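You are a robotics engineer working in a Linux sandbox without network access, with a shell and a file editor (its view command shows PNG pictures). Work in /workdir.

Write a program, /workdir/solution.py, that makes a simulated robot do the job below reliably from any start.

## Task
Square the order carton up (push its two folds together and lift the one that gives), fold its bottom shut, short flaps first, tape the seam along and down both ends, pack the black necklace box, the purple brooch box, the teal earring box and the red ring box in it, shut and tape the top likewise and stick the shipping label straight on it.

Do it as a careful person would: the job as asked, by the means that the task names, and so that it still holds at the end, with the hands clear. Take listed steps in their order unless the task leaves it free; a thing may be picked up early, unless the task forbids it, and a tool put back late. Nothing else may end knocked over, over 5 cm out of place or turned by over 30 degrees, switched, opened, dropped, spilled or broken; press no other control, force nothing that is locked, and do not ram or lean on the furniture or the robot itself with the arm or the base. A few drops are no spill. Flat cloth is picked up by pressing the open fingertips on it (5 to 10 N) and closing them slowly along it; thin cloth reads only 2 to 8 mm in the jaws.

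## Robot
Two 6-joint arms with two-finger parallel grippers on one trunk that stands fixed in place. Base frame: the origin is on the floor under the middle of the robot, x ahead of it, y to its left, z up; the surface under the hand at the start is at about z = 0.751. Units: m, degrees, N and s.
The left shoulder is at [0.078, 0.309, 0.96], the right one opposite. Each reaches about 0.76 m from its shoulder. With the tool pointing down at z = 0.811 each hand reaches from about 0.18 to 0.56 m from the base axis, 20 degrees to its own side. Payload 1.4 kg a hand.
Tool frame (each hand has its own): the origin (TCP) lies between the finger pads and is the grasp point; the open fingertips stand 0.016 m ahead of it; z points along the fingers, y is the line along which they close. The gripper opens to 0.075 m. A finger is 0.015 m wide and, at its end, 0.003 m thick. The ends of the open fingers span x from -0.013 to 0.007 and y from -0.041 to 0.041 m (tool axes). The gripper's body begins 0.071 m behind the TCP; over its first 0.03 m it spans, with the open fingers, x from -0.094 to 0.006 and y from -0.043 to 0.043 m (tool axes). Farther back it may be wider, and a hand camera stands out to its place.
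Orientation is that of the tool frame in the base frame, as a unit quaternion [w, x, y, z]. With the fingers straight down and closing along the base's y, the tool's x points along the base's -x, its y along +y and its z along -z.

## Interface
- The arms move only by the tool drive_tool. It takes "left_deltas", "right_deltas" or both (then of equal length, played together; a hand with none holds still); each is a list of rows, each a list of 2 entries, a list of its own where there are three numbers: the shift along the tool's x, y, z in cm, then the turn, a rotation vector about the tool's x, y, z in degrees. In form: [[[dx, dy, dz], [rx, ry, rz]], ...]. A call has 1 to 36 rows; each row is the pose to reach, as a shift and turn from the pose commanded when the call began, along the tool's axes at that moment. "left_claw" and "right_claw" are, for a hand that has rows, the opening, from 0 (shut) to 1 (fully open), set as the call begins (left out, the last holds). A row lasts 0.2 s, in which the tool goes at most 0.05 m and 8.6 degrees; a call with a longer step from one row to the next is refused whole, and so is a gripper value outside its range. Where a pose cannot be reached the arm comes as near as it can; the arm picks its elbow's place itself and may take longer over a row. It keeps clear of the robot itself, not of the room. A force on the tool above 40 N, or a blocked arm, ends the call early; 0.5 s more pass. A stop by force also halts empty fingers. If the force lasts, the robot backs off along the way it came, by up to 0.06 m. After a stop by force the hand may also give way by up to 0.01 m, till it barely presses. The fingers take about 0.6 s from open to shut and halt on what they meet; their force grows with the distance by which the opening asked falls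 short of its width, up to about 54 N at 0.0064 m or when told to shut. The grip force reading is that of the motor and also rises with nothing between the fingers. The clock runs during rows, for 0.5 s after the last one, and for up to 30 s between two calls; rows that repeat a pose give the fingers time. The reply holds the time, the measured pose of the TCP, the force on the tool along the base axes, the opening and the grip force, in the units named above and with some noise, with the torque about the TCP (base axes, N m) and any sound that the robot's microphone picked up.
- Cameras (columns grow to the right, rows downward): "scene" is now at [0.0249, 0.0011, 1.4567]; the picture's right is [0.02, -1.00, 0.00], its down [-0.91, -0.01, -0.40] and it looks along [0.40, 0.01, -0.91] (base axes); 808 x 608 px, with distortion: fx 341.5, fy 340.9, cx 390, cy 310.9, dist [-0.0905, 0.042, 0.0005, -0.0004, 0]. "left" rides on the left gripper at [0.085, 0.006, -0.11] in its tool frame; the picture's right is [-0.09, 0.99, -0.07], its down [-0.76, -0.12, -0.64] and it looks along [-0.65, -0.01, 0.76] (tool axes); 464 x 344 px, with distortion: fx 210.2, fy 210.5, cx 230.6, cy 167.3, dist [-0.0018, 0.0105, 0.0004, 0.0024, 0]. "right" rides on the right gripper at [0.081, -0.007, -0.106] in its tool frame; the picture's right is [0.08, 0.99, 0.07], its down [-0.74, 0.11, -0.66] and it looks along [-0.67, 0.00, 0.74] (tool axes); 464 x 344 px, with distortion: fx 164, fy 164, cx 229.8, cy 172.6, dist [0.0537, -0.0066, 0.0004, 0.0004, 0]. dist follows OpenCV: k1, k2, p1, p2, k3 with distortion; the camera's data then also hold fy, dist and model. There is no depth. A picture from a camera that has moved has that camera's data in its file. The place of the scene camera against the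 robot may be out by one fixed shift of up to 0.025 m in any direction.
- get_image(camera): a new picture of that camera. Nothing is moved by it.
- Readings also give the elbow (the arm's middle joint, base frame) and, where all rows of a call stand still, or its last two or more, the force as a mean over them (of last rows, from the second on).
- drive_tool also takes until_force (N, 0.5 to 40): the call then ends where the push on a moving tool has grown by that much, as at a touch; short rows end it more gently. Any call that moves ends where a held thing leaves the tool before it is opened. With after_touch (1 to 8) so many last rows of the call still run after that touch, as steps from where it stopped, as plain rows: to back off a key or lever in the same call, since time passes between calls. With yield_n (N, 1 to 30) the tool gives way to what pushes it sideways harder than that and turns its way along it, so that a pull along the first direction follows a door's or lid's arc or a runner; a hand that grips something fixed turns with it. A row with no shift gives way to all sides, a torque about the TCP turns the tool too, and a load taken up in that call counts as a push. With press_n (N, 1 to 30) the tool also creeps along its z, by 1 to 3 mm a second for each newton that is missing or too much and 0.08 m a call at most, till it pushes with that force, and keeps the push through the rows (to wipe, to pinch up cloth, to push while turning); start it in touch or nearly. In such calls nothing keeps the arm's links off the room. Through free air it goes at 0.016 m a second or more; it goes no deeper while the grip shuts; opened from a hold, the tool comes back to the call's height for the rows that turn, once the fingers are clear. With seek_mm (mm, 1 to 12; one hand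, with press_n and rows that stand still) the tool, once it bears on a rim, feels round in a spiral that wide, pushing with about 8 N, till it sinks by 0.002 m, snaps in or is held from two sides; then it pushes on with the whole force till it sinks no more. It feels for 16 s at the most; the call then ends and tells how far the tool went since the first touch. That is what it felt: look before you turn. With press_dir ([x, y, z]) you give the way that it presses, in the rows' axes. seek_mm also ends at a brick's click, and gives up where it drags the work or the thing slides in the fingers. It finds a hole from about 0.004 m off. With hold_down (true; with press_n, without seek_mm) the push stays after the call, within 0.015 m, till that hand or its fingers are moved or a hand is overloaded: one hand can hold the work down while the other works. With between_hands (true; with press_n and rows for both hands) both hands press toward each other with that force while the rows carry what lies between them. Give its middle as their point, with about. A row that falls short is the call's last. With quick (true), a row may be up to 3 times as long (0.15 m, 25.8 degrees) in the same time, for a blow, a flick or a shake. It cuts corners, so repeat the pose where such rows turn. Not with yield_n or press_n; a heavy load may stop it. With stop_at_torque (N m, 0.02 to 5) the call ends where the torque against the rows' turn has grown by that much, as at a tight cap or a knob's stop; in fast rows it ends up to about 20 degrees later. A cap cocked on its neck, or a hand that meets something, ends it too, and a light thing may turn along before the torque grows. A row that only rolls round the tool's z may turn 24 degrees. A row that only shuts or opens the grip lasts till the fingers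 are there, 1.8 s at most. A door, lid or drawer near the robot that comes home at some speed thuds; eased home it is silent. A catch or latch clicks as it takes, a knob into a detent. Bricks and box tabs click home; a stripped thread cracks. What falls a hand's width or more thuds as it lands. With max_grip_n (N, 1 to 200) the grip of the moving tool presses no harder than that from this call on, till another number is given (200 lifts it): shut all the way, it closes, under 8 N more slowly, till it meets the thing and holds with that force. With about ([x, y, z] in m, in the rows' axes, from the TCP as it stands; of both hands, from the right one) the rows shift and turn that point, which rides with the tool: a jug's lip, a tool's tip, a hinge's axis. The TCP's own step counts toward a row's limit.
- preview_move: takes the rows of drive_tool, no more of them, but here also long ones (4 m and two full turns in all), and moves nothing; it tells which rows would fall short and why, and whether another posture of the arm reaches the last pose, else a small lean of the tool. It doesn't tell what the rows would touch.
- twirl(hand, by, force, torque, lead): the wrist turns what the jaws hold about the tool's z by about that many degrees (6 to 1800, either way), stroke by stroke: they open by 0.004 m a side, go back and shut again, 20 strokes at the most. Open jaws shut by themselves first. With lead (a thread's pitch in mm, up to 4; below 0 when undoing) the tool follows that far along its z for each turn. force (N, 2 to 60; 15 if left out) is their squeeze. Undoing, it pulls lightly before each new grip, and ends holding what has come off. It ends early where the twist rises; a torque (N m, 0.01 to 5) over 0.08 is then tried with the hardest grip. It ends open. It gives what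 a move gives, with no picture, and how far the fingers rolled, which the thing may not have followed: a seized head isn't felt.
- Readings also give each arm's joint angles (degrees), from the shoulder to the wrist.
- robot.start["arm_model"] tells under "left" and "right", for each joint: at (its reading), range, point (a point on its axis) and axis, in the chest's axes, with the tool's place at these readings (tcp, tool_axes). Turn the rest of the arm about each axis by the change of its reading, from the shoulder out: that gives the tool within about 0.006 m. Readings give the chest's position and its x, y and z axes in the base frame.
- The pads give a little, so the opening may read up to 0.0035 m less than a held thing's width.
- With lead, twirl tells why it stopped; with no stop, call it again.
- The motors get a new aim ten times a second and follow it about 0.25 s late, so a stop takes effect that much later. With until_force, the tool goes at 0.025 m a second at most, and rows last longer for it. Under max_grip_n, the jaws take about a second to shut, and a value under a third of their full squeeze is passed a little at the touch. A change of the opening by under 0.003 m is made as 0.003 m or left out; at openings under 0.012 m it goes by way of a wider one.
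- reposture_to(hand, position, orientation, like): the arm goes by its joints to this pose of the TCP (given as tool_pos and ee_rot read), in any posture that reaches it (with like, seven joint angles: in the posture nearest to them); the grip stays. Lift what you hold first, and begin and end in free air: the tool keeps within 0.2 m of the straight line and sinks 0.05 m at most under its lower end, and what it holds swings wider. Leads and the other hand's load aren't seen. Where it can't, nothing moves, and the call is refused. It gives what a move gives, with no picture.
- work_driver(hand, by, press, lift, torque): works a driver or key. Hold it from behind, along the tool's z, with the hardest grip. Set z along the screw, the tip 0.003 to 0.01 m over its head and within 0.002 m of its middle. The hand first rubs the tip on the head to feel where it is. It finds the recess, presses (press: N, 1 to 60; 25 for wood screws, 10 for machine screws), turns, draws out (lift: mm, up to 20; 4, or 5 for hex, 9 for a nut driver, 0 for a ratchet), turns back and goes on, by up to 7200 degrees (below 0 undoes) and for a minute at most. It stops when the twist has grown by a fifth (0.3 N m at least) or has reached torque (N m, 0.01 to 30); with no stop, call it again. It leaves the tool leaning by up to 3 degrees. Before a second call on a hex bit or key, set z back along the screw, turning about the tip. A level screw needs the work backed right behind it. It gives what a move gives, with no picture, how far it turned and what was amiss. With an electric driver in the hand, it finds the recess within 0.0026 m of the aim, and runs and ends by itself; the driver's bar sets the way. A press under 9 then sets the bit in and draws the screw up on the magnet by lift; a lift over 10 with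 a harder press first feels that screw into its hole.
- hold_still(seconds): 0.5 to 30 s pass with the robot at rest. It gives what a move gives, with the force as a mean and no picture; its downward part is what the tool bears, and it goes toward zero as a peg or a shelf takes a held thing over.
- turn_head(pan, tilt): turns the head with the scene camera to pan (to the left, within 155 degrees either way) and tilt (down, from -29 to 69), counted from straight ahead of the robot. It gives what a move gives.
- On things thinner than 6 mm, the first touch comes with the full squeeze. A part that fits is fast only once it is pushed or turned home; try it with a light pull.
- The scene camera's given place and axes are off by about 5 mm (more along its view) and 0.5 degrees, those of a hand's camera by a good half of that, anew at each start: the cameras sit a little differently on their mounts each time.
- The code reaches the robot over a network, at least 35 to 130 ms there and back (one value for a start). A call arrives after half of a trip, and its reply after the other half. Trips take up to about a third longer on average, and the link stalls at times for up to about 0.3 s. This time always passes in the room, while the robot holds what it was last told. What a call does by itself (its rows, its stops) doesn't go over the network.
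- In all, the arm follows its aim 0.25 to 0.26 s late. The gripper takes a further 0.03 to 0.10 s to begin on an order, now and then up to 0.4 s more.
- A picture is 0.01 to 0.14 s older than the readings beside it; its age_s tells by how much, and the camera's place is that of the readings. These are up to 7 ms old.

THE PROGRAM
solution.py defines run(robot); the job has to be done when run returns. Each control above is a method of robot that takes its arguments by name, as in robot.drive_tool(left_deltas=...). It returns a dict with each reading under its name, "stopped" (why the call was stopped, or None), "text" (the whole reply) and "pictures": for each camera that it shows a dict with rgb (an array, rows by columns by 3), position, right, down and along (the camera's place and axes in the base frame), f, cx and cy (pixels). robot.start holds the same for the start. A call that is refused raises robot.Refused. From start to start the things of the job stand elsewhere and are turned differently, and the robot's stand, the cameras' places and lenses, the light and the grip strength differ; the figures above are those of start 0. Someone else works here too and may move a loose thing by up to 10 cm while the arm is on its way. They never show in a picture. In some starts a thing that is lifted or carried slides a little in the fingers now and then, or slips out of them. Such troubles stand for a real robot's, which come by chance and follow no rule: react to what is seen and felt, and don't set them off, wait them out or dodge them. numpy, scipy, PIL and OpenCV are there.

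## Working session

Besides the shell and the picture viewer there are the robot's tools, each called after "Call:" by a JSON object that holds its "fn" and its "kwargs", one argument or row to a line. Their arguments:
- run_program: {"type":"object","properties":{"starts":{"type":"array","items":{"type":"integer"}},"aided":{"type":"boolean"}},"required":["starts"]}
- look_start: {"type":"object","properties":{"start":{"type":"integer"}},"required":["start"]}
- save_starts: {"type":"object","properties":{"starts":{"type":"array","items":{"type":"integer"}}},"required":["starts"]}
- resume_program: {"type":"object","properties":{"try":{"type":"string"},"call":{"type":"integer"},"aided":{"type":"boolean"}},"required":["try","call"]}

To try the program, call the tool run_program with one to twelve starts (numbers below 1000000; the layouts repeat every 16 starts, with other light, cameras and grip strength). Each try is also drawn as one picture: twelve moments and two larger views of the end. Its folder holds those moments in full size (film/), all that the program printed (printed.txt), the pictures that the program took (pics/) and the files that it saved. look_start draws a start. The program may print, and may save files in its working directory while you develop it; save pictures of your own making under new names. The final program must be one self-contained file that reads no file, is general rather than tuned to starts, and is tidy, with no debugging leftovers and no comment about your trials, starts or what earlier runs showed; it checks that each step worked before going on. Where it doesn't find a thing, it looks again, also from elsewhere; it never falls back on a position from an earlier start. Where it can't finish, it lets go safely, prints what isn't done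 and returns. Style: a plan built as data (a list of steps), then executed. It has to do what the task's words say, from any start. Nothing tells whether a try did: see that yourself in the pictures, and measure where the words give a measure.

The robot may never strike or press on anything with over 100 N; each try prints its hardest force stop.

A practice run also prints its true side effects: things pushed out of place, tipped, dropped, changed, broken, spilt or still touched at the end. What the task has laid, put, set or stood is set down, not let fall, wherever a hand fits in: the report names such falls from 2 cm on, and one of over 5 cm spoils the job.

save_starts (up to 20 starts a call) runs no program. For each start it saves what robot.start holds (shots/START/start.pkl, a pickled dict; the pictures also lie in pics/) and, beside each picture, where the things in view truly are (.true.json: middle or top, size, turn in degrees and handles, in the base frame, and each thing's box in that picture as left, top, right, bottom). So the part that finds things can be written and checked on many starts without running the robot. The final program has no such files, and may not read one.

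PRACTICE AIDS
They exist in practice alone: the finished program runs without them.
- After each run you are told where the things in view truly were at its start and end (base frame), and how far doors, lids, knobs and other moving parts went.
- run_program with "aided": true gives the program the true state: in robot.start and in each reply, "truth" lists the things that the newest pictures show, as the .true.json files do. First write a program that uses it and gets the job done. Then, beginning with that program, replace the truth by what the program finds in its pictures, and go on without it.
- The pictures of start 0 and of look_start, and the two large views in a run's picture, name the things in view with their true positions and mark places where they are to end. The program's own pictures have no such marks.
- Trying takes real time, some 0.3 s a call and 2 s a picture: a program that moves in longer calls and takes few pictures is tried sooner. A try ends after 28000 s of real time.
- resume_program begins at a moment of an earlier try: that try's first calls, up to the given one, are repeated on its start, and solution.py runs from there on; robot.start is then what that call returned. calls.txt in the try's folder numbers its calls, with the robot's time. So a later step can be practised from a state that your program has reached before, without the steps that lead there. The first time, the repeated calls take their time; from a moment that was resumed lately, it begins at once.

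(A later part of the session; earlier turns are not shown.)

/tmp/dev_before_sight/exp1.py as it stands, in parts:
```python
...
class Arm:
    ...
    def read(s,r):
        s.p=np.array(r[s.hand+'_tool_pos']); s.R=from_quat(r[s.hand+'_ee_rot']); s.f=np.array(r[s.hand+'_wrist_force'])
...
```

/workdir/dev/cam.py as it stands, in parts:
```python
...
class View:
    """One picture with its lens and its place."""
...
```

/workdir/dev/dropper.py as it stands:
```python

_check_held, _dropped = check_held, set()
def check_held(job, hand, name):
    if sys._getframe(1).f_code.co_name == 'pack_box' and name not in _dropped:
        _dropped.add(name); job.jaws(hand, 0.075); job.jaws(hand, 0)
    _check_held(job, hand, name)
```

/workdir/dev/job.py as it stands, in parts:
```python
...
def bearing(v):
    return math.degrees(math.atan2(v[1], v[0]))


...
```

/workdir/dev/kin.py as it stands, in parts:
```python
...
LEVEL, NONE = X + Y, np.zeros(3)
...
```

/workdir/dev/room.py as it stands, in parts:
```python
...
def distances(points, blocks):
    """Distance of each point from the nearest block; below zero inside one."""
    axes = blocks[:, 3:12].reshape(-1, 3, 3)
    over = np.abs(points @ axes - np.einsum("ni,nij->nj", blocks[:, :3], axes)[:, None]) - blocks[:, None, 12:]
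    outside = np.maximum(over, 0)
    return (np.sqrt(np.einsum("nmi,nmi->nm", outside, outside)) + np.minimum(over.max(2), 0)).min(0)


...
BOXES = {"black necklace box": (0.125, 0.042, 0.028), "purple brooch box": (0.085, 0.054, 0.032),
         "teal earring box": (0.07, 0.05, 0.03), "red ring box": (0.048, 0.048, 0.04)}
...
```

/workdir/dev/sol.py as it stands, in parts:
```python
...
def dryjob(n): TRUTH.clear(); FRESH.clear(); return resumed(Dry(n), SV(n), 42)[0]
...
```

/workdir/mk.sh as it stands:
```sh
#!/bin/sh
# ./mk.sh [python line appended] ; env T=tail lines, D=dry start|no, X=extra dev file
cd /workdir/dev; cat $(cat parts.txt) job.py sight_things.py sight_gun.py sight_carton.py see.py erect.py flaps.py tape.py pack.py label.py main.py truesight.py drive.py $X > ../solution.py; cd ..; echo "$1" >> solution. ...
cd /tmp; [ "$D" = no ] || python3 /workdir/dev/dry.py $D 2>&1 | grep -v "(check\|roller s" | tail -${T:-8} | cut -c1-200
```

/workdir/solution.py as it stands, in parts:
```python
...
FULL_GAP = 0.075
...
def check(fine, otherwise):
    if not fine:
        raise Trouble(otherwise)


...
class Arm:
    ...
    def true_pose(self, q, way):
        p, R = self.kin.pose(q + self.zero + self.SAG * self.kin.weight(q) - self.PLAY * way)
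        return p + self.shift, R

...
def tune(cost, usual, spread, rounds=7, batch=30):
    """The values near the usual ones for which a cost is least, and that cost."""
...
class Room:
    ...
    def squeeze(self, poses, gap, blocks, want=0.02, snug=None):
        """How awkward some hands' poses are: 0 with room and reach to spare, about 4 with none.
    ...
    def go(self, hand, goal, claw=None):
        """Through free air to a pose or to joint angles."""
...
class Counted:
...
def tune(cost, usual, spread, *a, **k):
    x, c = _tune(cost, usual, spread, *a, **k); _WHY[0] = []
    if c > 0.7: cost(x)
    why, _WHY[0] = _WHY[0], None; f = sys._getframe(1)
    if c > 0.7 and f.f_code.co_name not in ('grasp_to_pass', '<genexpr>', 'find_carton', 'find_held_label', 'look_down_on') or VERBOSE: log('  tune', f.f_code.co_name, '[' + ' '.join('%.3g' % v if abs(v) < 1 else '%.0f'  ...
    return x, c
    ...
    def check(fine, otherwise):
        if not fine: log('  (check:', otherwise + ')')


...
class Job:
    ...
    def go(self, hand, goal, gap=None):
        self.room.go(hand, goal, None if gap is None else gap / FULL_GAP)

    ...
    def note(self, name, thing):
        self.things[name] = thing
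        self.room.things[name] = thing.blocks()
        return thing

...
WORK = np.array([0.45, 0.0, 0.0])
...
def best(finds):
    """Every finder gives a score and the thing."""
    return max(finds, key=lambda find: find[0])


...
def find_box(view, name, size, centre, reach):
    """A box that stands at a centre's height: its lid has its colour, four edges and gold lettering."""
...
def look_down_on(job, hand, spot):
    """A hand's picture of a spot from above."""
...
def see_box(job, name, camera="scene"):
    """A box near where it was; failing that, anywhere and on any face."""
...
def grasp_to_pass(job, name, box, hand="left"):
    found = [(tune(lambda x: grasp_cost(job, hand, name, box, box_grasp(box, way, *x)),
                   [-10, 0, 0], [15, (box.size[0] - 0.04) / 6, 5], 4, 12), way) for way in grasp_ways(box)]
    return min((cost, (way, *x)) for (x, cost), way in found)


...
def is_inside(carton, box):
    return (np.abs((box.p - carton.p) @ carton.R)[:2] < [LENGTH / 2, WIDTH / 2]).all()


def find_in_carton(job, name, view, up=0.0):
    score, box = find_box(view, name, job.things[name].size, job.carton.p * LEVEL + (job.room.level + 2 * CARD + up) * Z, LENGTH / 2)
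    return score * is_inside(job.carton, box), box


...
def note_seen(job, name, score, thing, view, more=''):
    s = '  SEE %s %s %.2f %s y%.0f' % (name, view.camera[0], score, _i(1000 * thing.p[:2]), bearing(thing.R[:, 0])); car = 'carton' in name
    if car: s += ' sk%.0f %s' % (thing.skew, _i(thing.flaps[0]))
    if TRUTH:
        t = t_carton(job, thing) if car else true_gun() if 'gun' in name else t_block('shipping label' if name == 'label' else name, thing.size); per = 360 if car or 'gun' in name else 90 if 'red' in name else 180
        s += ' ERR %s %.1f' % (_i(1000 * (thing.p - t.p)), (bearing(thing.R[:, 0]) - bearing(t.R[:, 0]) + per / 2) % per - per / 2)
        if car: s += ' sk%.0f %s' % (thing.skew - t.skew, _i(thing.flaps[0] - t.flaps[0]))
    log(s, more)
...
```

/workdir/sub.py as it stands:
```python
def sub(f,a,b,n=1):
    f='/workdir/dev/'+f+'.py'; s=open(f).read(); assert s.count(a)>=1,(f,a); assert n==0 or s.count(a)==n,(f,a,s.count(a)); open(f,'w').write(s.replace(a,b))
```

```bash
cd /workdir && cat lq lg sh.py dev/sol.py; grep -v CHECK runs/077_start49/log.txt | head -30 | cut -c1-170
```

```text
#!/bin/sh
# compact log
./lg "$1" "$2" ${3:-60} ${4:-260} | grep -v "^PIC [0-9]*[slr]$" | sed 's/ g0\.0//g; s/ t=[0-9]*//; s/ t90//; s/ label\[[^ ]* y[-0-9]* t0//'
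#!/bin/sh
# ./lg run/start from-pattern [lines] [width]
d=$(ls -d /workdir/runs/0*${1%/*}_start${1#*/} | tail -1); sed -n "/^>> ${2:-1 0}/,\$p" $d/log.txt | grep -v "^CHECKPOINT\|tune find_" | sed 's/ *$//; s/  */ /g' | cut -c1-${4:-200} | head -${3:-70}
#!/usr/bin/env python3
# ./sh.py run cols scale name[:x0,y0,x1,y1][:r] ...   -> v/m.png
import sys, glob, cv2, numpy as np
run, cols, sc = sys.argv[1], int(sys.argv[2]), float(sys.argv[3])
d = sorted(glob.glob('/workdir/runs/*'))[-1] if run == '-' else glob.glob('/workdir/runs/%03d_start%s' % (int(run.split('/')[0]), (run.split('/') + ['*'])[1]))[0]
ims = []
for a in sys.argv[4:]:
    p = a.split(':')
    for f in sorted(glob.glob(d + '/' + p[0] + '.png')):
        im = cv2.imread(f)
        for o in p[1:]:
            if o == 'r': im = im[::-1, ::-1]
            else: x0, y0, x1, y1 = map(int, o.split(',')); im = im[y0:y1, x0:x1]
        im = cv2.resize(im, None, fx=sc, fy=sc, interpolation=cv2.INTER_CUBIC if sc > 1 else cv2.INTER_AREA)
        cv2.putText(im, f.split('/')[-1][:-4], (3, 14), 0, 0.5, (0, 255, 255), 1); ims.append(im)
h = max(i.shape[0] for i in ims); w = max(i.shape[1] for i in ims)
M = np.zeros((h * ((len(ims) + cols - 1) // cols), w * cols, 3), np.uint8)
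for k, i in enumerate(ims): M[k // cols * h:k // cols * h + i.shape[0], k % cols * w:k % cols * w + i.shape[1]] = i
cv2.imwrite('/workdir/v/m.png', M); print(M.shape)
# offline: load solution.py and the dry robot into this namespace
exec(open('/workdir/dev/dry.py').read().split("r = Dry(")[0].replace("S = runpy.run_path('/workdir/solution.py'); globals().update({k: v for k, v in S.items() if not k.startswith('__')})", "exec(compile(open('/workdir/solution.py').read(), '/workdir/solution.py', 'exec'))"))
exec('import glob\ndef draw' + open('/workdir/dev/lib.py').read().split('def draw')[1])
def dryjob(n): TRUTH.clear(); FRESH.clear(); return resumed(Dry(n), SV(n), 42)[0]
def teleport(job):
    def go(hand, goal, claw=None):
        a = job.arm[hand]; a.want = a.q = a.joints(goal) if isinstance(goal, tuple) else np.array(goal, float); a.sent = job.rig.robot._r.pose[hand] = a.kin.pose(a.q)
        if claw is not None: job.rig.grip({hand: claw})
    job.room.go = go
def dataset(cam='slr'):
    for d in load('/tmp/ds.pkl'):
        if d['name'][-1] in cam:
            c = object.__new__(Carton); c.__dict__.update(d['carton']); d['carton'] = c; d['id'] = '%d/%d %s' % (*d['run'], d['name']); TRUTH.update(d['truth']); yield d
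def fakejob(d, v=None):
    v = v or loadview(d['run'], d['name']); job = object.__new__(Job); job.rig = object.__new__(Rig); job.arm = job.rig.arm = v.arms
    job.rig.look = lambda camera: v; job.room = Room(job.rig, d['z0']); job.things = {}; job.carton = None; job.view = v
    return job
def plates(blocks):
    A = blocks[:, 3:12].reshape(-1, 3, 3); s = np.array([[-1, -1, 0], [1, -1, 0], [1, 1, 0], [-1, 1, 0]])
    return blocks[:, None, :3] + np.einsum('nij,nkj->nki', A, s * blocks[:, None, 12:])
def overlay(v, things, size=260, pad=12):
    px = []
    for t in things:
        B = t.blocks(); P = on_blocks(B, *edge_marks(B, 0.004)[:2]); q = v.project(P); px.append(q[~hidden(v.p, P, B) & v.shows(q)])
    lo, hi = px[0].min(0) - pad, px[0].max(0) + pad; sc = size / max(hi - lo); o = (lo + hi) / 2 - size / sc / 2
    im = cv2.warpAffine(v.rgb, np.array([[sc, 0, -sc * o[0]], [0, sc, -sc * o[1]]]), (size, size), flags=cv2.INTER_CUBIC)
    for q, col in zip(px, ((0, 255, 0), (0, 120, 255))):
        for p in (q - o) * sc: cv2.circle(im, (int(p[0] + .5), int(p[1] + .5)), 1, col, -1)
    return im
def tag(im, s): cv2.putText(im, s, (3, 12), 0, 0.42, (0, 0, 0), 3); cv2.putText(im, s, (3, 12), 0, 0.42, (255, 255, 0)); return im
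>> 4 1 take_out_fallen_box
>> 4 2 pack_box
PIC 236s C[0.346,-0.302,0.795] y103 t90 fbf=90 gun[0.452,-0.506,0.775] y20 t0 label[0.533,0.03,0.822] y-90 t0 lbf=90 lw=87 rtf=1
  SEE black necklace box s 2.90 [343 159] y92 ERR [1 -2 1] 0.7 
#237 t=408 l[340 162 832] e[-2 3 0] f[0 0 0] g63.9  
PIC 238l 
  SEE black necklace box l 3.07 [343 156] y91 ERR [1 -5 1] 0.5 
#239 t=410 l[340 156 772] e[-2 0 0] f[0 0 0] g63.9  
#240 t=412 l[340 156 770] e[-3 1 -2] f[0 0 1] g41.2  
#241 t=414 l[340 156 821] e[-3 0 -2] f[0 0 2] g41.2  
  tune set_box_down [0.348 -0.043 192] 4.3 0:l>purpl7 4:rm-24 5:rm-24
#242 t=418 l[346 -39 819] e[-2 4 -3] f[0 0 2] g41.2  kbf=90 kw=93 rbf=90 rw=87
#243 t=420 l[346 -40 774] e[-1 2 2] f[0 0 -1] g41.2  
#244 t=421 l[346 -41 772] e[-1 2 0] f[0 0 0] g60.1  
#245 t=422 l[350 -43 822] e[2 0 0] f[0 0 -1] g60.1  
#246 t=425 l[320 416 1014] e[0 0 -1] f[0 0 1] g60.1  
PIC 247s 
  SEE black necklace box s 2.86 [346 -38] y12 ERR [1 0 1] -0.2 
#248 t=430 r[353 -38 836] e[0 -2 1] f[-1 0 -1] g64.2  
PIC 249r 
  SEE black necklace box r 3.16 [344 -38] y12 ERR [-1 0 1] 0.3 
#250 t=432 r[348 -38 774] e[-2 -2 0] f[0 0 1] g64.2  
#251 t=434 r[347 -39 772] e[-3 -2 -3] f[1 0 2] g41.2  
#252 t=436 r[351 -37 822] e[1 0 -2] f[0 0 0] g41.2  
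#253 t=441 r[409 -264 962] e[0 -1 -1] f[0 0 0] g41.2  
#254 t=442 r[409 -264 962] e[0 -1 -2] f[0 0 0] g75.0 heard: thud C[0.348,-0.302,0.795] y103 t90
#255 t=448 r[409 -264 962] e[0 -1 -2] f[0 0 0] g0.0  
TROUBLE pack_box the black necklace box is not between the fingers [2500, 2808] check_held(job, "right", name)
PIC 256s 
>> 4 - let_go
```

```bash
cd /workdir && grep -v CHECK runs/077_start49/log.txt | sed -n 30,60p | cut -c1-170; ./sh.py 77/49 2 2 '264s:330,130,700,420' '267r'
```

```text
>> 4 - let_go
#258 t=450 r[408 -264 962] e[-1 -1 -2] f[0 0 0] g0.0  
#259 t=451 r[408 -264 962] e[-1 -1 -2] f[0 0 0] g14.9  
#260 t=452 r[409 -263 1010] e[0 0 -3] f[0 -1 2] g14.9  
#261 t=454 r[264 -503 1013] e[-1 0 -2] f[0 0 1] g14.9  
>> 4 - look_again
PIC 262s 
  SEE carton s 0.60 [418 -282] y-77 sk93 [0 1 0 1] ERR [2 0 0] 0.4 sk0 [1 1 0 0] 
PIC 263s 
  SEE tape gun s 0.62 [480 -484] y20 ERR [-2 1 1] -0.0 
PIC 264s 
  SEE tape gun s 0.62 [481 -484] y19 ERR [-2 1 1] -1.0 
#265 t=460 r[459 -431 954] e[-1 1 0] f[0 0 0] g14.9  
#266 t=461 r[460 -430 954] e[-1 2 0] f[0 0 0] g14.9  
PIC 267r 
#268 t=464 r[267 -502 1015] e[2 2 0] f[0 0 0] g14.9  
  SEE tape gun r 0.99 [481 -485] y20 ERR [-1 -1 1] -0.0 
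>> 4 - is_packed
   NO
>> 4 0 place_carton
PIC 269s 
  SEE carton s 0.60 [418 -282] y-77 sk93 [0 1 0 1] ERR [2 0 0] 0.4 sk0 [1 1 0 0] 
>> 4 1 take_out_fallen_box
PIC 270s 
  SEE black necklace box s 2.09 [630 32] y90 ERR [220 290 -6] -12.9 
>> 4 2 pack_box
PIC 271s 
  SEE black necklace box s 2.09 [630 32] y90 ERR [220 290 -6] -12.8 
TROUBLE pack_box the left arm is too short for a move [2482, 2386] pick_box(job, "left", name, grasp_to_pass)
PIC 272s 
>> 4 - let_go
(688, 1856, 3)
```

View /workdir/v/m.png

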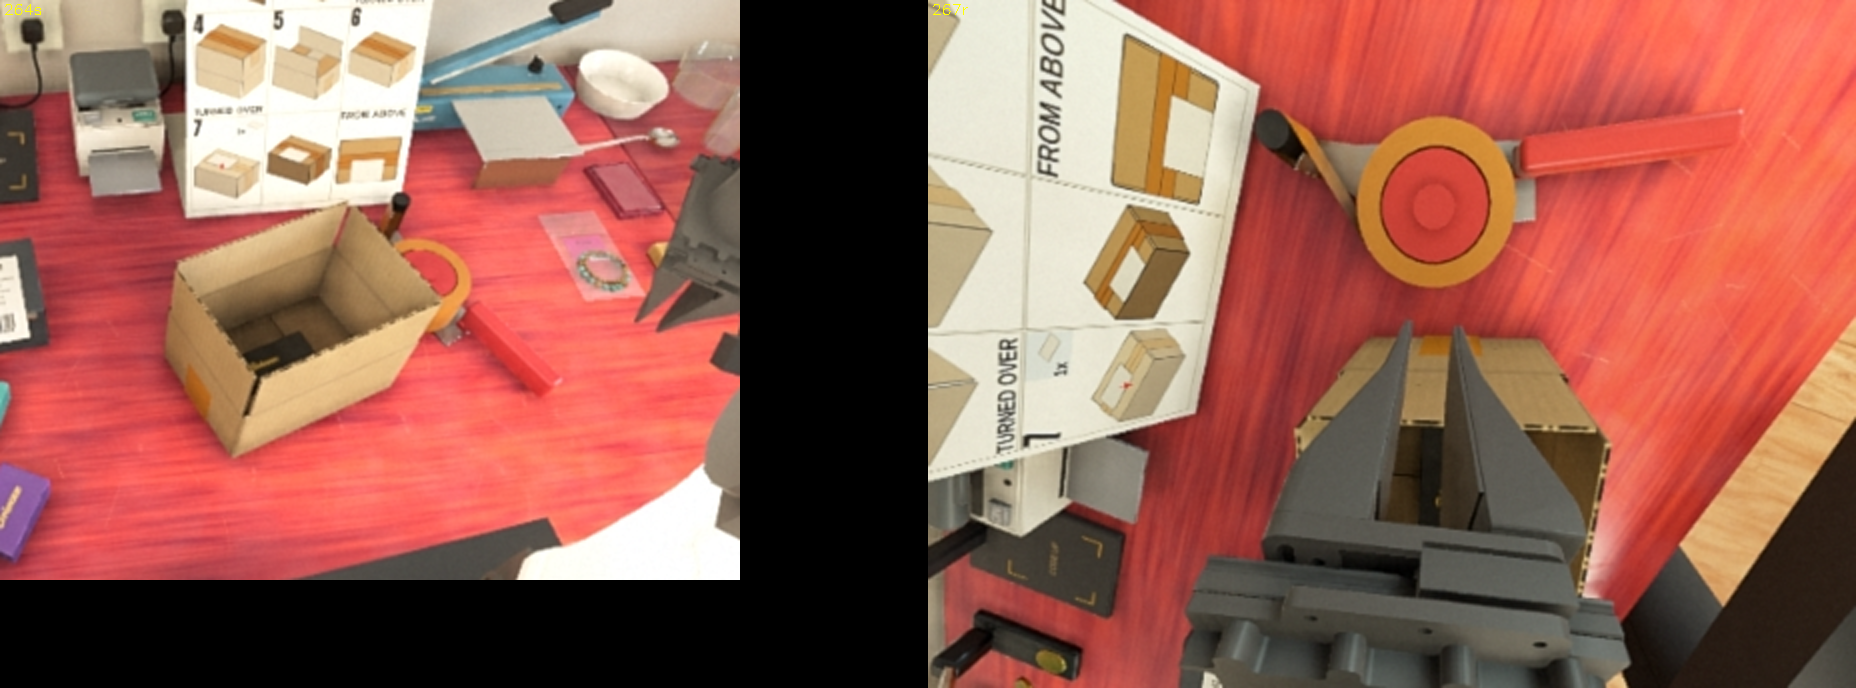

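```bash
cd /workdir && grep -n "def backdrop" -A22 dev/calib.py; cat > /tmp/t.py <<'E'
exec(open('/workdir/dev/sol.py').read())
for n in range(16):
    job = dryjob(n)
    v = View(job.rig.robot._r.start['pictures']['scene']) if hasattr(job.rig.robot,'_r') and 'pictures' in getattr(job.rig.robot._r,'start',{}) and job.rig.robot._r.start['pictures'] else None
    f = job.things['feeder']; back = np.array(job.room.things['back'])
    print(n, np.round(f.p,3), round(bearing(f.R[:,0])), np.round(distances(np.array([f.p*LEVEL+job.room.level*Z+0.014*Z + d*f.R[:,0] for d in (0,0.1,0.13)]), back),3), [np.round(distances(job.things[b].p[None], back)[0],2) for b in BOXES])
E
python3 /tmp/t.py 2>&1 | sed 's/np.float64//g' | tail -20
```

```text
118:def backdrop(points):
119-    """The leaflet's slanted plane, behind which the table's machines stand, as a block."""
120-    points = points[(points[:, 2] > table_height(points) + 0.03) & (points[:, 0] > 0.55)]
121-    dice, best = np.random.default_rng(0), []
122-    for _ in range(300):
123-        a, b, c = dice.choice(points, 3, replace=False)
124-        normal = cross(b - a, c - a)
125-        best = max(best, points[np.abs((points - a) @ normal) < 0.005 * np.linalg.norm(normal)], key=len)
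126-    normal = np.linalg.svd(best - best.mean(0), full_matrices=False)[2][2]
127-    R = frame(Z - normal[2] * normal, x=normal * np.sign(normal[0]))
128-    return block(best.mean(0) + 0.19 * R[:, 0], R, [0.4, 3, 0.8])
0 [0.611 0.058 0.786] -7 [ 0.07  -0.021 -0.049] [(0.32), (0.32), (0.2), (0.22)]
1 [0.556 0.03  0.782] 0 [0.12  0.029 0.002] [(0.33), (0.35), (0.24), (0.23)]
2 [ 0.597 -0.054  0.79 ] -11 [ 0.085 -0.005 -0.032] [(0.33), (0.33), (0.24), (0.21)]
3 [0.617 0.099 0.78 ] -5 [ 0.117  0.027 -0.   ] [(0.32), (0.36), (0.27), (0.23)]
4 [0.553 0.063 0.78 ] 6 [ 0.099  0.008 -0.019] [(0.31), (0.38), (0.25), (0.19)]
5 [ 0.665 -0.052  0.792] -22 [0.122 0.034 0.008] [(0.33), (0.37), (0.26), (0.23)]
6 [0.704 0.059 0.791] -10 [ 0.084 -0.007 -0.034] [(0.34), (0.33), (0.25), (0.23)]
7 [0.592 0.083 0.789] 5 [ 0.097  0.006 -0.021] [(0.34), (0.35), (0.23), (0.24)]
8 [0.549 0.105 0.79 ] 1 [ 0.077 -0.013 -0.04 ] [(0.28), (0.33), (0.22), (0.21)]
9 [0.604 0.182 0.78 ] 2 [0.124 0.033 0.006] [(0.33), (0.39), (0.27), (0.23)]
10 [ 0.65  -0.029  0.791] -6 [ 0.11   0.019 -0.008] [(0.36), (0.39), (0.23), (0.25)]
11 [0.711 0.093 0.788] -5 [0.132 0.041 0.014] [(0.34), (0.39), (0.3), (0.25)]
12 [0.624 0.173 0.777] -1 [ 0.11   0.02  -0.007] [(0.35), (0.34), (0.24), (0.24)]
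13 [0.615 0.182 0.784] 8 [0.119 0.028 0.001] [(0.36), (0.36), (0.25), (0.25)]
14 [ 0.708 -0.004  0.791] 0 [0.119 0.029 0.002] [(0.38), (0.4), (0.28), (0.23)]
15 [0.616 0.186 0.776] 11 [ 0.085 -0.005 -0.032] [(0.32), (0.35), (0.24), (0.21)]
```

```bash
cd /workdir && cat > /tmp/e.py <<'E'
from sub import sub
sub('see', '''    """A box near where it was; failing that, anywhere and on any face."""
    def find(view):
        found = find_box(view, name, size, near, reach)
        return found if found[0] > 1.8 else best(find_box(view, name, BOXES[name] @ order, WORK + floor, 0.4) for order in np.array([[X, Y, Z], [X, Z, Y]]))
''', '''    """A box near where it was; failing that, on any face and anywhere but among the machines at the back."""
    def find(view):
        score, found = find_box(view, name, size, near, reach)
        if score < 1.8:
            score, found = best(find_box(view, name, BOXES[name] @ order, WORK + floor, 0.4) for order in np.array([[X, Y, Z], [X, Z, Y]]))
        return score * (distances(found.p[None], np.array(job.room.things["back"]))[0] > 0.075), found
''')
E
PYTHONPATH=. python3 /tmp/e.py; X=dropper.py D=no ./mk.sh "RESUME=((73,49),235); UNTIL=(8,0); BYE=1"; tail -2 solution.py
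```

```text
    _check_held(job, hand, name)
RESUME=((73,49),235); UNTIL=(8,0); BYE=1
```

Call:
{"fn": "resume_program", "kwargs": {
  "try": "073_start49",
  "call": 235,
  "aided": true
}}

```text
start 49: the program ran to its end; ended at 609 s after 114 calls; force stops 0; side effects: order necklace was dropped, not set down; picture: runs/078_start49/film.png
truly, at the start (base frame, m): order carton middle [0.395, -0.194, 0.748], turned -89.0 degrees; black necklace box middle [0.345, 0.16, 0.76], turned -179.0 degrees; order carton inside top [0.353, -0.194, 0.822], turned -89.0 degrees; purple brooch box middle [0.308, 0.044, 0.762], turned -125.0 degrees; teal earring box middle [0.43, 0.061, 0.761], turned -117.0 degrees; red ring box middle [0.457, 0.141, 0.766], turned -132.0 degrees; shipping label middle [0.533, 0.03, 0.822], turned -90.0 degrees; order carton left bottom flap middle [0.314, -0.162, 0.754], turned to 0.0 degrees (shut 90.0, open 0.0); order carton front bottom flap middle [0.311, -0.195, 0.748], turned to 0.0 degrees (shut 90.0, open 0.0); order carton left wall middle [0.395, -0.161, 0.754], turned to 2.0 degrees (shut 90.0, open 0.0); order carton back bottom flap middle [0.313, -0.34, 0.756], turned to 0.0 degrees (shut 90.0, open 0.0); order carton back wall middle [0.397, -0.339, 0.756], turned to 178.0 degrees (shut 90.0, open 0.0); order carton left top flap middle [0.475, -0.16, 0.754], turned to 0.0 degrees (shut 90.0, open 0.0); order carton front top flap middle [0.479, -0.193, 0.748], turned to 0.0 degrees (shut 90.0, open 0.0); order carton back top flap middle [0.481, -0.337, 0.756], turned to 0.0 degrees (shut 90.0, open 0.0); flower brooch middle [0.569, 0.436, 0.751], turned 174.0 degrees
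truly, at the end (base frame, m): purple brooch box middle [0.308, 0.044, 0.762], turned -125.0 degrees; teal earring box middle [0.43, 0.061, 0.761], turned -117.0 degrees; red ring box middle [0.457, 0.141, 0.766], turned -132.0 degrees; shipping label middle [0.533, 0.03, 0.822], turned -90.0 degrees
truly, parts that move: order carton left bottom flap turns from 90 (shut) to 0 (open) degrees: 0 at the start, 0 to 90 on the way, 89.9 at the end; order carton front bottom flap turns from 90 (shut) to 0 (open) degrees: 0 at the start, 0 to 90.2 on the way, 90.2 at the end; order carton left wall turns from 90 (shut) to 0 (open) degrees: 2 at the start, 2 to 87.3 on the way, 87.3 at the end; order carton back bottom flap turns from 90 (shut) to 0 (open) degrees: 0 at the start, 0 to 90.3 on the way, 90.3 at the end; order carton back wall turns from 90 (shut) to 0 (open) degrees: 178 at the start, 92.7 to 178 on the way, 92.7 at the end; order carton left top flap turns from 90 (shut) to 0 (open) degrees: 0 at the start, -0.1 to 0 on the way, -0.1 at the end; order carton front top flap turns from 90 (shut) to 0 (open) degrees: 0 at the start, -0.3 to 0 on the way, -0.3 at the end; order carton back top flap turns from 90 (shut) to 0 (open) degrees: 0 at the start, 0 to 0.1 on the way, 0.1 at the end
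TROUBLE 4 pack_box the black necklace box is not between the fingers #255
NO 4 is_packed
TROUBLE 4 pack_box the black necklace box is not to be seen #285
NO 4 is_packed
TROUBLE 4 pack_box the black necklace box is not to be seen #305
NO 4 is_packed
TROUBLE 4 pack_box the black necklace box is not to be seen #325
NO 4 is_packed
TROUBLE 4 pack_box the black necklace box is not to be seen #345
GIVEN UP 4
```

```bash
cd /workdir && grep -v CHECK runs/078_start49/log.txt | sed -n 52,82p | cut -c1-170
```

```text
>> 4 1 take_out_fallen_box
PIC 270s 
  SEE black necklace box s 0.00 [630 32] y90 ERR [222 291 -6] -13.0 
PIC 271s 
  SEE black necklace box s 0.00 [630 32] y90 ERR [222 291 -6] -12.9 
#272 t=474 r[342 -63 953] e[0 0 0] f[0 0 0] g14.9  
#273 t=474 r[341 -62 953] e[0 1 0] f[0 0 1] g14.9  
PIC 274r 
#275 t=478 r[263 -502 1014] e[-2 1 -1] f[0 0 1] g14.9  
  SEE black necklace box r 2.24 [527 33] y90 ERR [118 292 -6] -13.4 
>> 4 2 pack_box
PIC 276s 
  SEE black necklace box s 0.00 [630 32] y90 ERR [222 291 -6] -12.8 
PIC 277s 
  SEE black necklace box s 0.00 [630 32] y90 ERR [222 291 -6] -12.9 
#278 t=483 l[511 100 935] e[0 2 0] f[0 -1 -1] g60.1  
#279 t=484 l[510 98 935] e[-1 -1 0] f[0 0 0] g60.1  
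PIC 280l 
#281 t=486 l[321 417 1016] e[1 1 0] f[0 0 0] g60.1  
  SEE black necklace box l 0.00 [791 13] y85 ERR [382 272 -6] -18.2 
#282 t=492 r[505 -38 964] e[2 -2 0] f[0 1 -1] g14.9  
#283 t=493 r[504 -36 964] e[1 0 0] f[0 0 0] g14.9  
PIC 284r 
#285 t=497 r[265 -501 1015] e[0 2 -1] f[0 0 0] g14.9  
  SEE black necklace box r 1.39 [595 31] y90 ERR [186 290 1] -13.5 
TROUBLE pack_box the black necklace box is not to be seen [2483, 1607] if grasp_to_pack(job, name, see_box(job, name))[0] > 2:
PIC 286s 
>> 4 - let_go
>> 4 - look_again
PIC 288s 
  SEE carton s 0.58 [417 -282] y-76 sk93 [0 1 0 1] ERR [2 0 0] 0.5 sk0 [1 1 0 0] 
```

```bash
cd /workdir && cat > /tmp/e.py <<'E'
from sub import sub
sub('see', '''        return score * (distances(found.p[None], np.array(job.room.things["back"]))[0] > 0.075), found
''', '''        back, feeder = (distances(found.p[None], np.array(job.room.things[machine]))[0] for machine in ("back", "feeder"))
        return score * (back > 0.075 and feeder > 0.012), found
''')
sub('see', "anywhere but among the machines at the back.", "anywhere but among the machines.")
sub('pack', '''    with suppress(Trouble):
        if not is_inside(job.carton, see_box(job, name)):
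            return
    try:
        view = look_down_on(job, "right", job.carton.p)
        score, box = best(find_in_carton(job, name, view, up) for up in (0, 0.03))
        note_seen(job, name, score, box, view, np.hstack(grasp_to_pass(job, name, box, "right")))
        check(score > 1.3 and grasp_to_pass(job, name, box, "right")[0] < 9, f"the {name} cannot be taken up again")
        job.note(name, box)
''', '''    view = look_down_on(job, "right", job.carton.p)
    score, box = best(find_in_carton(job, name, view, up) for up in (0, 0.03))
    note_seen(job, name, score, box, view, np.hstack(grasp_to_pass(job, name, box, "right")))
    if score < 1.5:
        return
    check(grasp_to_pass(job, name, box, "right")[0] < 9, f"the {name} cannot be taken up again")
    try:
        job.note(name, box)
''')
sub('see', '''    job.go(hand, arm.true_pose(tune(cost, arm.USUAL, [35, 20, 25, 30, 25, 50], 12, 40)[0], 0))
''', '''    job.go(hand, arm.true_pose(tune(cost, arm.USUAL, [35, 20, 25, 30, 25, 50], 12, 40)[0], 0), FULL_GAP)
''')
sub('see', "job.room.squeeze({hand: pose}, arm.gap, blocks, 0.04)", "job.room.squeeze({hand: pose}, FULL_GAP, blocks, 0.04)")
E
PYTHONPATH=. python3 /tmp/e.py; X=dropper.py D=no ./mk.sh "RESUME=((73,49),235); UNTIL=(8,0); BYE=1; TRIES=3"; tail -1 solution.py
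```

```text
RESUME=((73,49),235); UNTIL=(8,0); BYE=1; TRIES=3
```

Call:
{"fn": "resume_program", "kwargs": {
  "try": "073_start49",
  "call": 235,
  "aided": true
}}

```text
start 49: the program ran to its end; ended at 748 s after 184 calls; force stops 0; side effects: order brooch was dropped, not set down; picture: runs/079_start49/film.png
truly, at the start (base frame, m): order carton middle [0.395, -0.194, 0.748], turned -89.0 degrees; black necklace box middle [0.345, 0.16, 0.76], turned -179.0 degrees; order carton inside top [0.353, -0.194, 0.822], turned -89.0 degrees; purple brooch box middle [0.308, 0.044, 0.762], turned -125.0 degrees; teal earring box middle [0.43, 0.061, 0.761], turned -117.0 degrees; red ring box middle [0.457, 0.141, 0.766], turned -132.0 degrees; shipping label middle [0.533, 0.03, 0.822], turned -90.0 degrees; order carton left bottom flap middle [0.314, -0.162, 0.754], turned to 0.0 degrees (shut 90.0, open 0.0); order carton front bottom flap middle [0.311, -0.195, 0.748], turned to 0.0 degrees (shut 90.0, open 0.0); order carton left wall middle [0.395, -0.161, 0.754], turned to 2.0 degrees (shut 90.0, open 0.0); order carton back bottom flap middle [0.313, -0.34, 0.756], turned to 0.0 degrees (shut 90.0, open 0.0); order carton back wall middle [0.397, -0.339, 0.756], turned to 178.0 degrees (shut 90.0, open 0.0); order carton left top flap middle [0.475, -0.16, 0.754], turned to 0.0 degrees (shut 90.0, open 0.0); order carton front top flap middle [0.479, -0.193, 0.748], turned to 0.0 degrees (shut 90.0, open 0.0); order carton back top flap middle [0.481, -0.337, 0.756], turned to 0.0 degrees (shut 90.0, open 0.0); flower brooch middle [0.569, 0.436, 0.751], turned 174.0 degrees
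truly, at the end (base frame, m): order carton middle [0.343, -0.311, 0.795], turned 101.0 degrees; teal earring box middle [0.43, 0.061, 0.761], turned -117.0 degrees; red ring box middle [0.457, 0.141, 0.766], turned -132.0 degrees; shipping label middle [0.533, 0.03, 0.822], turned -90.0 degrees
truly, parts that move: order carton left bottom flap turns from 90 (shut) to 0 (open) degrees: 0 at the start, 0 to 90 on the way, 89.9 at the end; order carton front bottom flap turns from 90 (shut) to 0 (open) degrees: 0 at the start, 0 to 90.2 on the way, 90.2 at the end; order carton left wall turns from 90 (shut) to 0 (open) degrees: 2 at the start, 2 to 87.3 on the way, 87.3 at the end; order carton back bottom flap turns from 90 (shut) to 0 (open) degrees: 0 at the start, 0 to 90.3 on the way, 90.2 at the end; order carton back wall turns from 90 (shut) to 0 (open) degrees: 178 at the start, 92.7 to 178 on the way, 92.7 at the end; order carton left top flap turns from 90 (shut) to 0 (open) degrees: 0 at the start, -1.5 to 0 on the way, -1.4 at the end; order carton front top flap turns from 90 (shut) to 0 (open) degrees: 0 at the start, -0.7 to 0 on the way, -0.1 at the end; order carton back top flap turns from 90 (shut) to 0 (open) degrees: 0 at the start, -0.7 to 1.5 on the way, 1.4 at the end
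TROUBLE 4 pack_box the black necklace box is not between the fingers #255
NO 4 is_packed
TROUBLE 4 pack_box the carton has been moved #293
NO 4 is_packed
TROUBLE 5 pack_box the purple brooch box is not between the fingers #348
NO 5 is_packed
TROUBLE 5 pack_box the purple brooch box is not to be seen #385
NO 5 is_packed
TROUBLE 5 pack_box the purple brooch box is not to be seen #415
GIVEN UP 5
```

```bash
cd /workdir && grep -v CHECK runs/079_start49/log.txt | grep -v "^PIC [0-9]*[slr] *$" | sed 's/  */ /g' > /tmp/l.txt; sed -n '/^#27[01]/,/^#29[5-9]/p' /tmp/l.txt | cut -c1-150; echo ...; sed -n '/^#34[7]/,/^#372/p' /tmp/l.txt | cut -c1-150; ls runs/079_start49/*r.png | tr '\n' ' ' | sed 's/runs.079_start49.//g'
```

```text
#270 t=469 r[403 -264 986] e[1 0 0] f[0 0 1] g75.0 
#271 t=469 r[403 -263 986] e[1 0 0] f[0 0 1] g75.0 
#273 t=472 r[265 -503 1015] e[0 0 -1] f[0 0 0] g75.0 
 SEE black necklace box r 2.29 [417 -257] y105 ERR [2 -2 0] 0.6 [ 8.525 180. -6.7 -0.003 4.686]
#274 t=477 r[414 -245 852] e[-2 8 14] f[4 -2 -10] g63.9 C[0.347,-0.302,0.797] y102 t90 rtf=-1.4
PIC 275r C[0.347,-0.302,0.798] y102 t90 rtf=-2.1
 SEE black necklace box r 1.90 [417 -259] y105 ERR [2 -4 -1] 0.7 
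#276 t=479 r[413 -253 776] e[-4 2 -2] f[0 -1 0] g63.9 C[0.337,-0.283,0.795] y101 t90
#277 t=482 r[413 -254 775] e[-3 1 -3] f[0 0 1] g41.8 C[0.338,-0.283,0.795] y100 t90
#278 t=483 r[415 -254 826] e[-1 2 -2] f[0 0 2] g41.8 rtf=-1.3
 tune set_box_down [0.415 -0.015 152] 8.9 0:r>label1 2:r>feede-18,rsnug-12@-19 3:rm5 4:r>teal 9,rsnug-12@-19
#279 t=496 r[398 -207 1212] e[-20 -191 384] f[0 0 0] g41.8 ltf=-1.5
#280 t=500 r[418 -15 825] e[0 1 -3] f[0 0 0] g41.2 
#281 t=501 r[416 -16 780] e[-2 1 1] f[0 0 -2] g41.2 
#282 t=503 r[410 -21 782] e[-8 -5 3] f[1 1 -3] g59.8 
#283 t=504 r[419 -16 829] e[1 0 1] f[0 0 1] g60.1 
#284 t=508 r[265 -504 1016] e[0 -1 0] f[0 0 0] g60.1 
 SEE black necklace box s 2.55 [429 -27] y153 ERR [-2 0 7] 0.9 
>> 4 2 pack_box
 SEE black necklace box s 2.59 [429 -27] y153 ERR [-2 0 7] 0.9 
#287 t=514 r[424 -23 842] e[0 1 2] f[1 0 -1] g64.2 
 SEE black necklace box r 2.45 [432 -26] y152 ERR [1 1 7] -0.4 
#289 t=515 r[425 -24 780] e[-1 -1 0] f[0 0 0] g64.2 
#290 t=518 r[424 -24 778] e[-2 -2 -3] f[0 0 0] g41.2 
#291 t=519 r[424 -25 827] e[-2 -2 -3] f[0 0 1] g41.2 
#292 t=525 r[409 -266 962] e[-2 -2 -2] f[0 0 0] g41.2 
 SEE carton s 0.58 [408 -266] y-79 sk93 [0 0 0 0] ERR [2 0 0] 0.2 sk0 [1 2 -1 1] here 0.21 gulf 21
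TROUBLE pack_box the carton has been moved [2503, 1579] check_unmoved(job)
>> 4 - let_go
#296 t=528 r[409 -266 962] e[-2 -2 -2] f[0 0 0] g41.2 
...
#347 t=616 r[407 -260 968] e[0 0 0] f[0 0 0] g74.7 heard: thud C[0.347,-0.306,0.795] y105 t90 ktf=1.4
#348 t=622 r[406 -260 966] e[-1 0 -1] f[0 0 0] g0.0 
TROUBLE pack_box the purple brooch box is not between the fingers [2502, 2810] check_held(job, "right", name)
>> 5 - let_go
#351 t=624 r[406 -260 966] e[-1 0 -1] f[0 0 0] g0.0 
#352 t=625 r[406 -260 966] e[-1 0 -1] f[0 0 0] g14.9 
#353 t=627 r[407 -260 1016] e[0 0 -2] f[0 0 1] g14.9 
#354 t=629 r[265 -504 1016] e[0 0 1] f[0 0 0] g14.9 
>> 5 - look_again
 SEE carton s 0.60 [416 -283] y-74 sk93 [0 -1 1 -1] ERR [2 0 0] 0.5 sk0 [0 1 0 0] 
 SEE tape gun s 0.56 [481 -485] y19 ERR [-2 -1 1] -1.0 
 SEE tape gun s 0.56 [480 -486] y19 ERR [-2 -1 1] -1.0 
#358 t=634 r[462 -432 952] e[0 0 -1] f[0 0 1] g74.7 
#359 t=635 r[462 -433 952] e[-1 0 -2] f[0 1 1] g74.7 
#361 t=638 r[264 -503 1015] e[-1 1 -1] f[0 0 0] g74.7 
 SEE tape gun r 0.99 [483 -484] y20 ERR [1 1 1] 0.0 
>> 5 - is_packed
 NO
>> 5 0 place_carton
 SEE carton s 0.59 [417 -283] y-74 sk93 [0 0 1 -1] ERR [3 0 0] 0.4 sk0 [0 1 0 0] 
 by right 0 1 [25. 0. 1.1] 0.0
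#363 t=642 r[346 -308 947] e[0 -1 4] f[1 0 -2] g39.7 
 SEE carton s 0.62 [416 -283] y-74 sk93 [0 0 1 -1] ERR [2 0 0] 0.3 sk0 [0 1 0 0] here 0.62 gulf 1
#365 t=643 r[345 -307 904] e[-1 -1 2] f[1 0 -2] g39.7 
#366 t=645 r[345 -307 903] e[-1 -1 1] f[1 0 -1] g2.2 C[0.347,-0.307,0.795] y105 t90 ftf=-1
#367 t=647 r[342 -312 903] e[-1 1 1] f[1 -1 -2] g2.2 C[0.343,-0.311,0.795] y101 t90 ftf=0
#368 t=648 r[342 -312 903] e[-2 1 1] f[1 -1 -3] g25.1 
#369 t=649 r[342 -314 943] e[-2 -2 -1] f[0 0 2] g25.1 
#370 t=651 r[265 -504 1018] e[0 0 2] f[0 0 0] g25.1 
 SEE carton s 0.61 [413 -294] y-79 sk93 [0 -1 1 -1] ERR [2 -1 0] 0.4 sk0 [0 1 0 0] 
>> 5 1 take_out_fallen_box
#372 t=655 r[402 -331 978] e[1 -1 0] f[0 1 -1] g75.0 
249r.png 267r.png 272r.png 275r.png 288r.png 318r.png 320r.png 337r.png 342r.png 360r.png 374r.png 384r.png 393r.png 395r.png 399r.png 414r.png 
```

```bash
cd /workdir && sed -n '/^#372/,/^#385/p' /tmp/l.txt | grep SEE | cut -c1-150; ./sh.py 79/49 2 1 272r 374r
```

```text
 SEE purple brooch box r 0.67 [453 -231] y103 ERR [4 3 -11] 88.9 [ 8.082 180. -27.956 -0.008 5.489]
 SEE purple brooch box s 0.00 [510 61] y30 ERR [60 295 -6] 15.5 
 SEE purple brooch box s 0.00 [511 63] y26 ERR [61 297 -6] 12.4 
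 SEE purple brooch box l 0.00 [790 172] y1 ERR [340 406 -17] -12.7 
(344, 928, 3)
```

View /workdir/v/m.png

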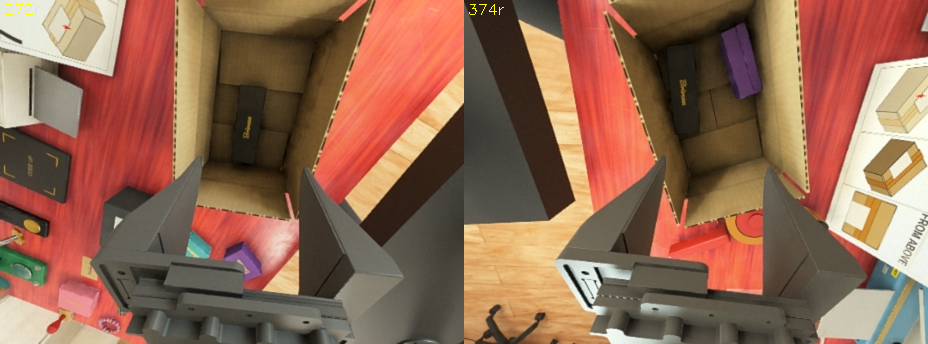

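```bash
cd /workdir && D=no ./mk.sh "BYE=1"
```

```text
(no output)
```

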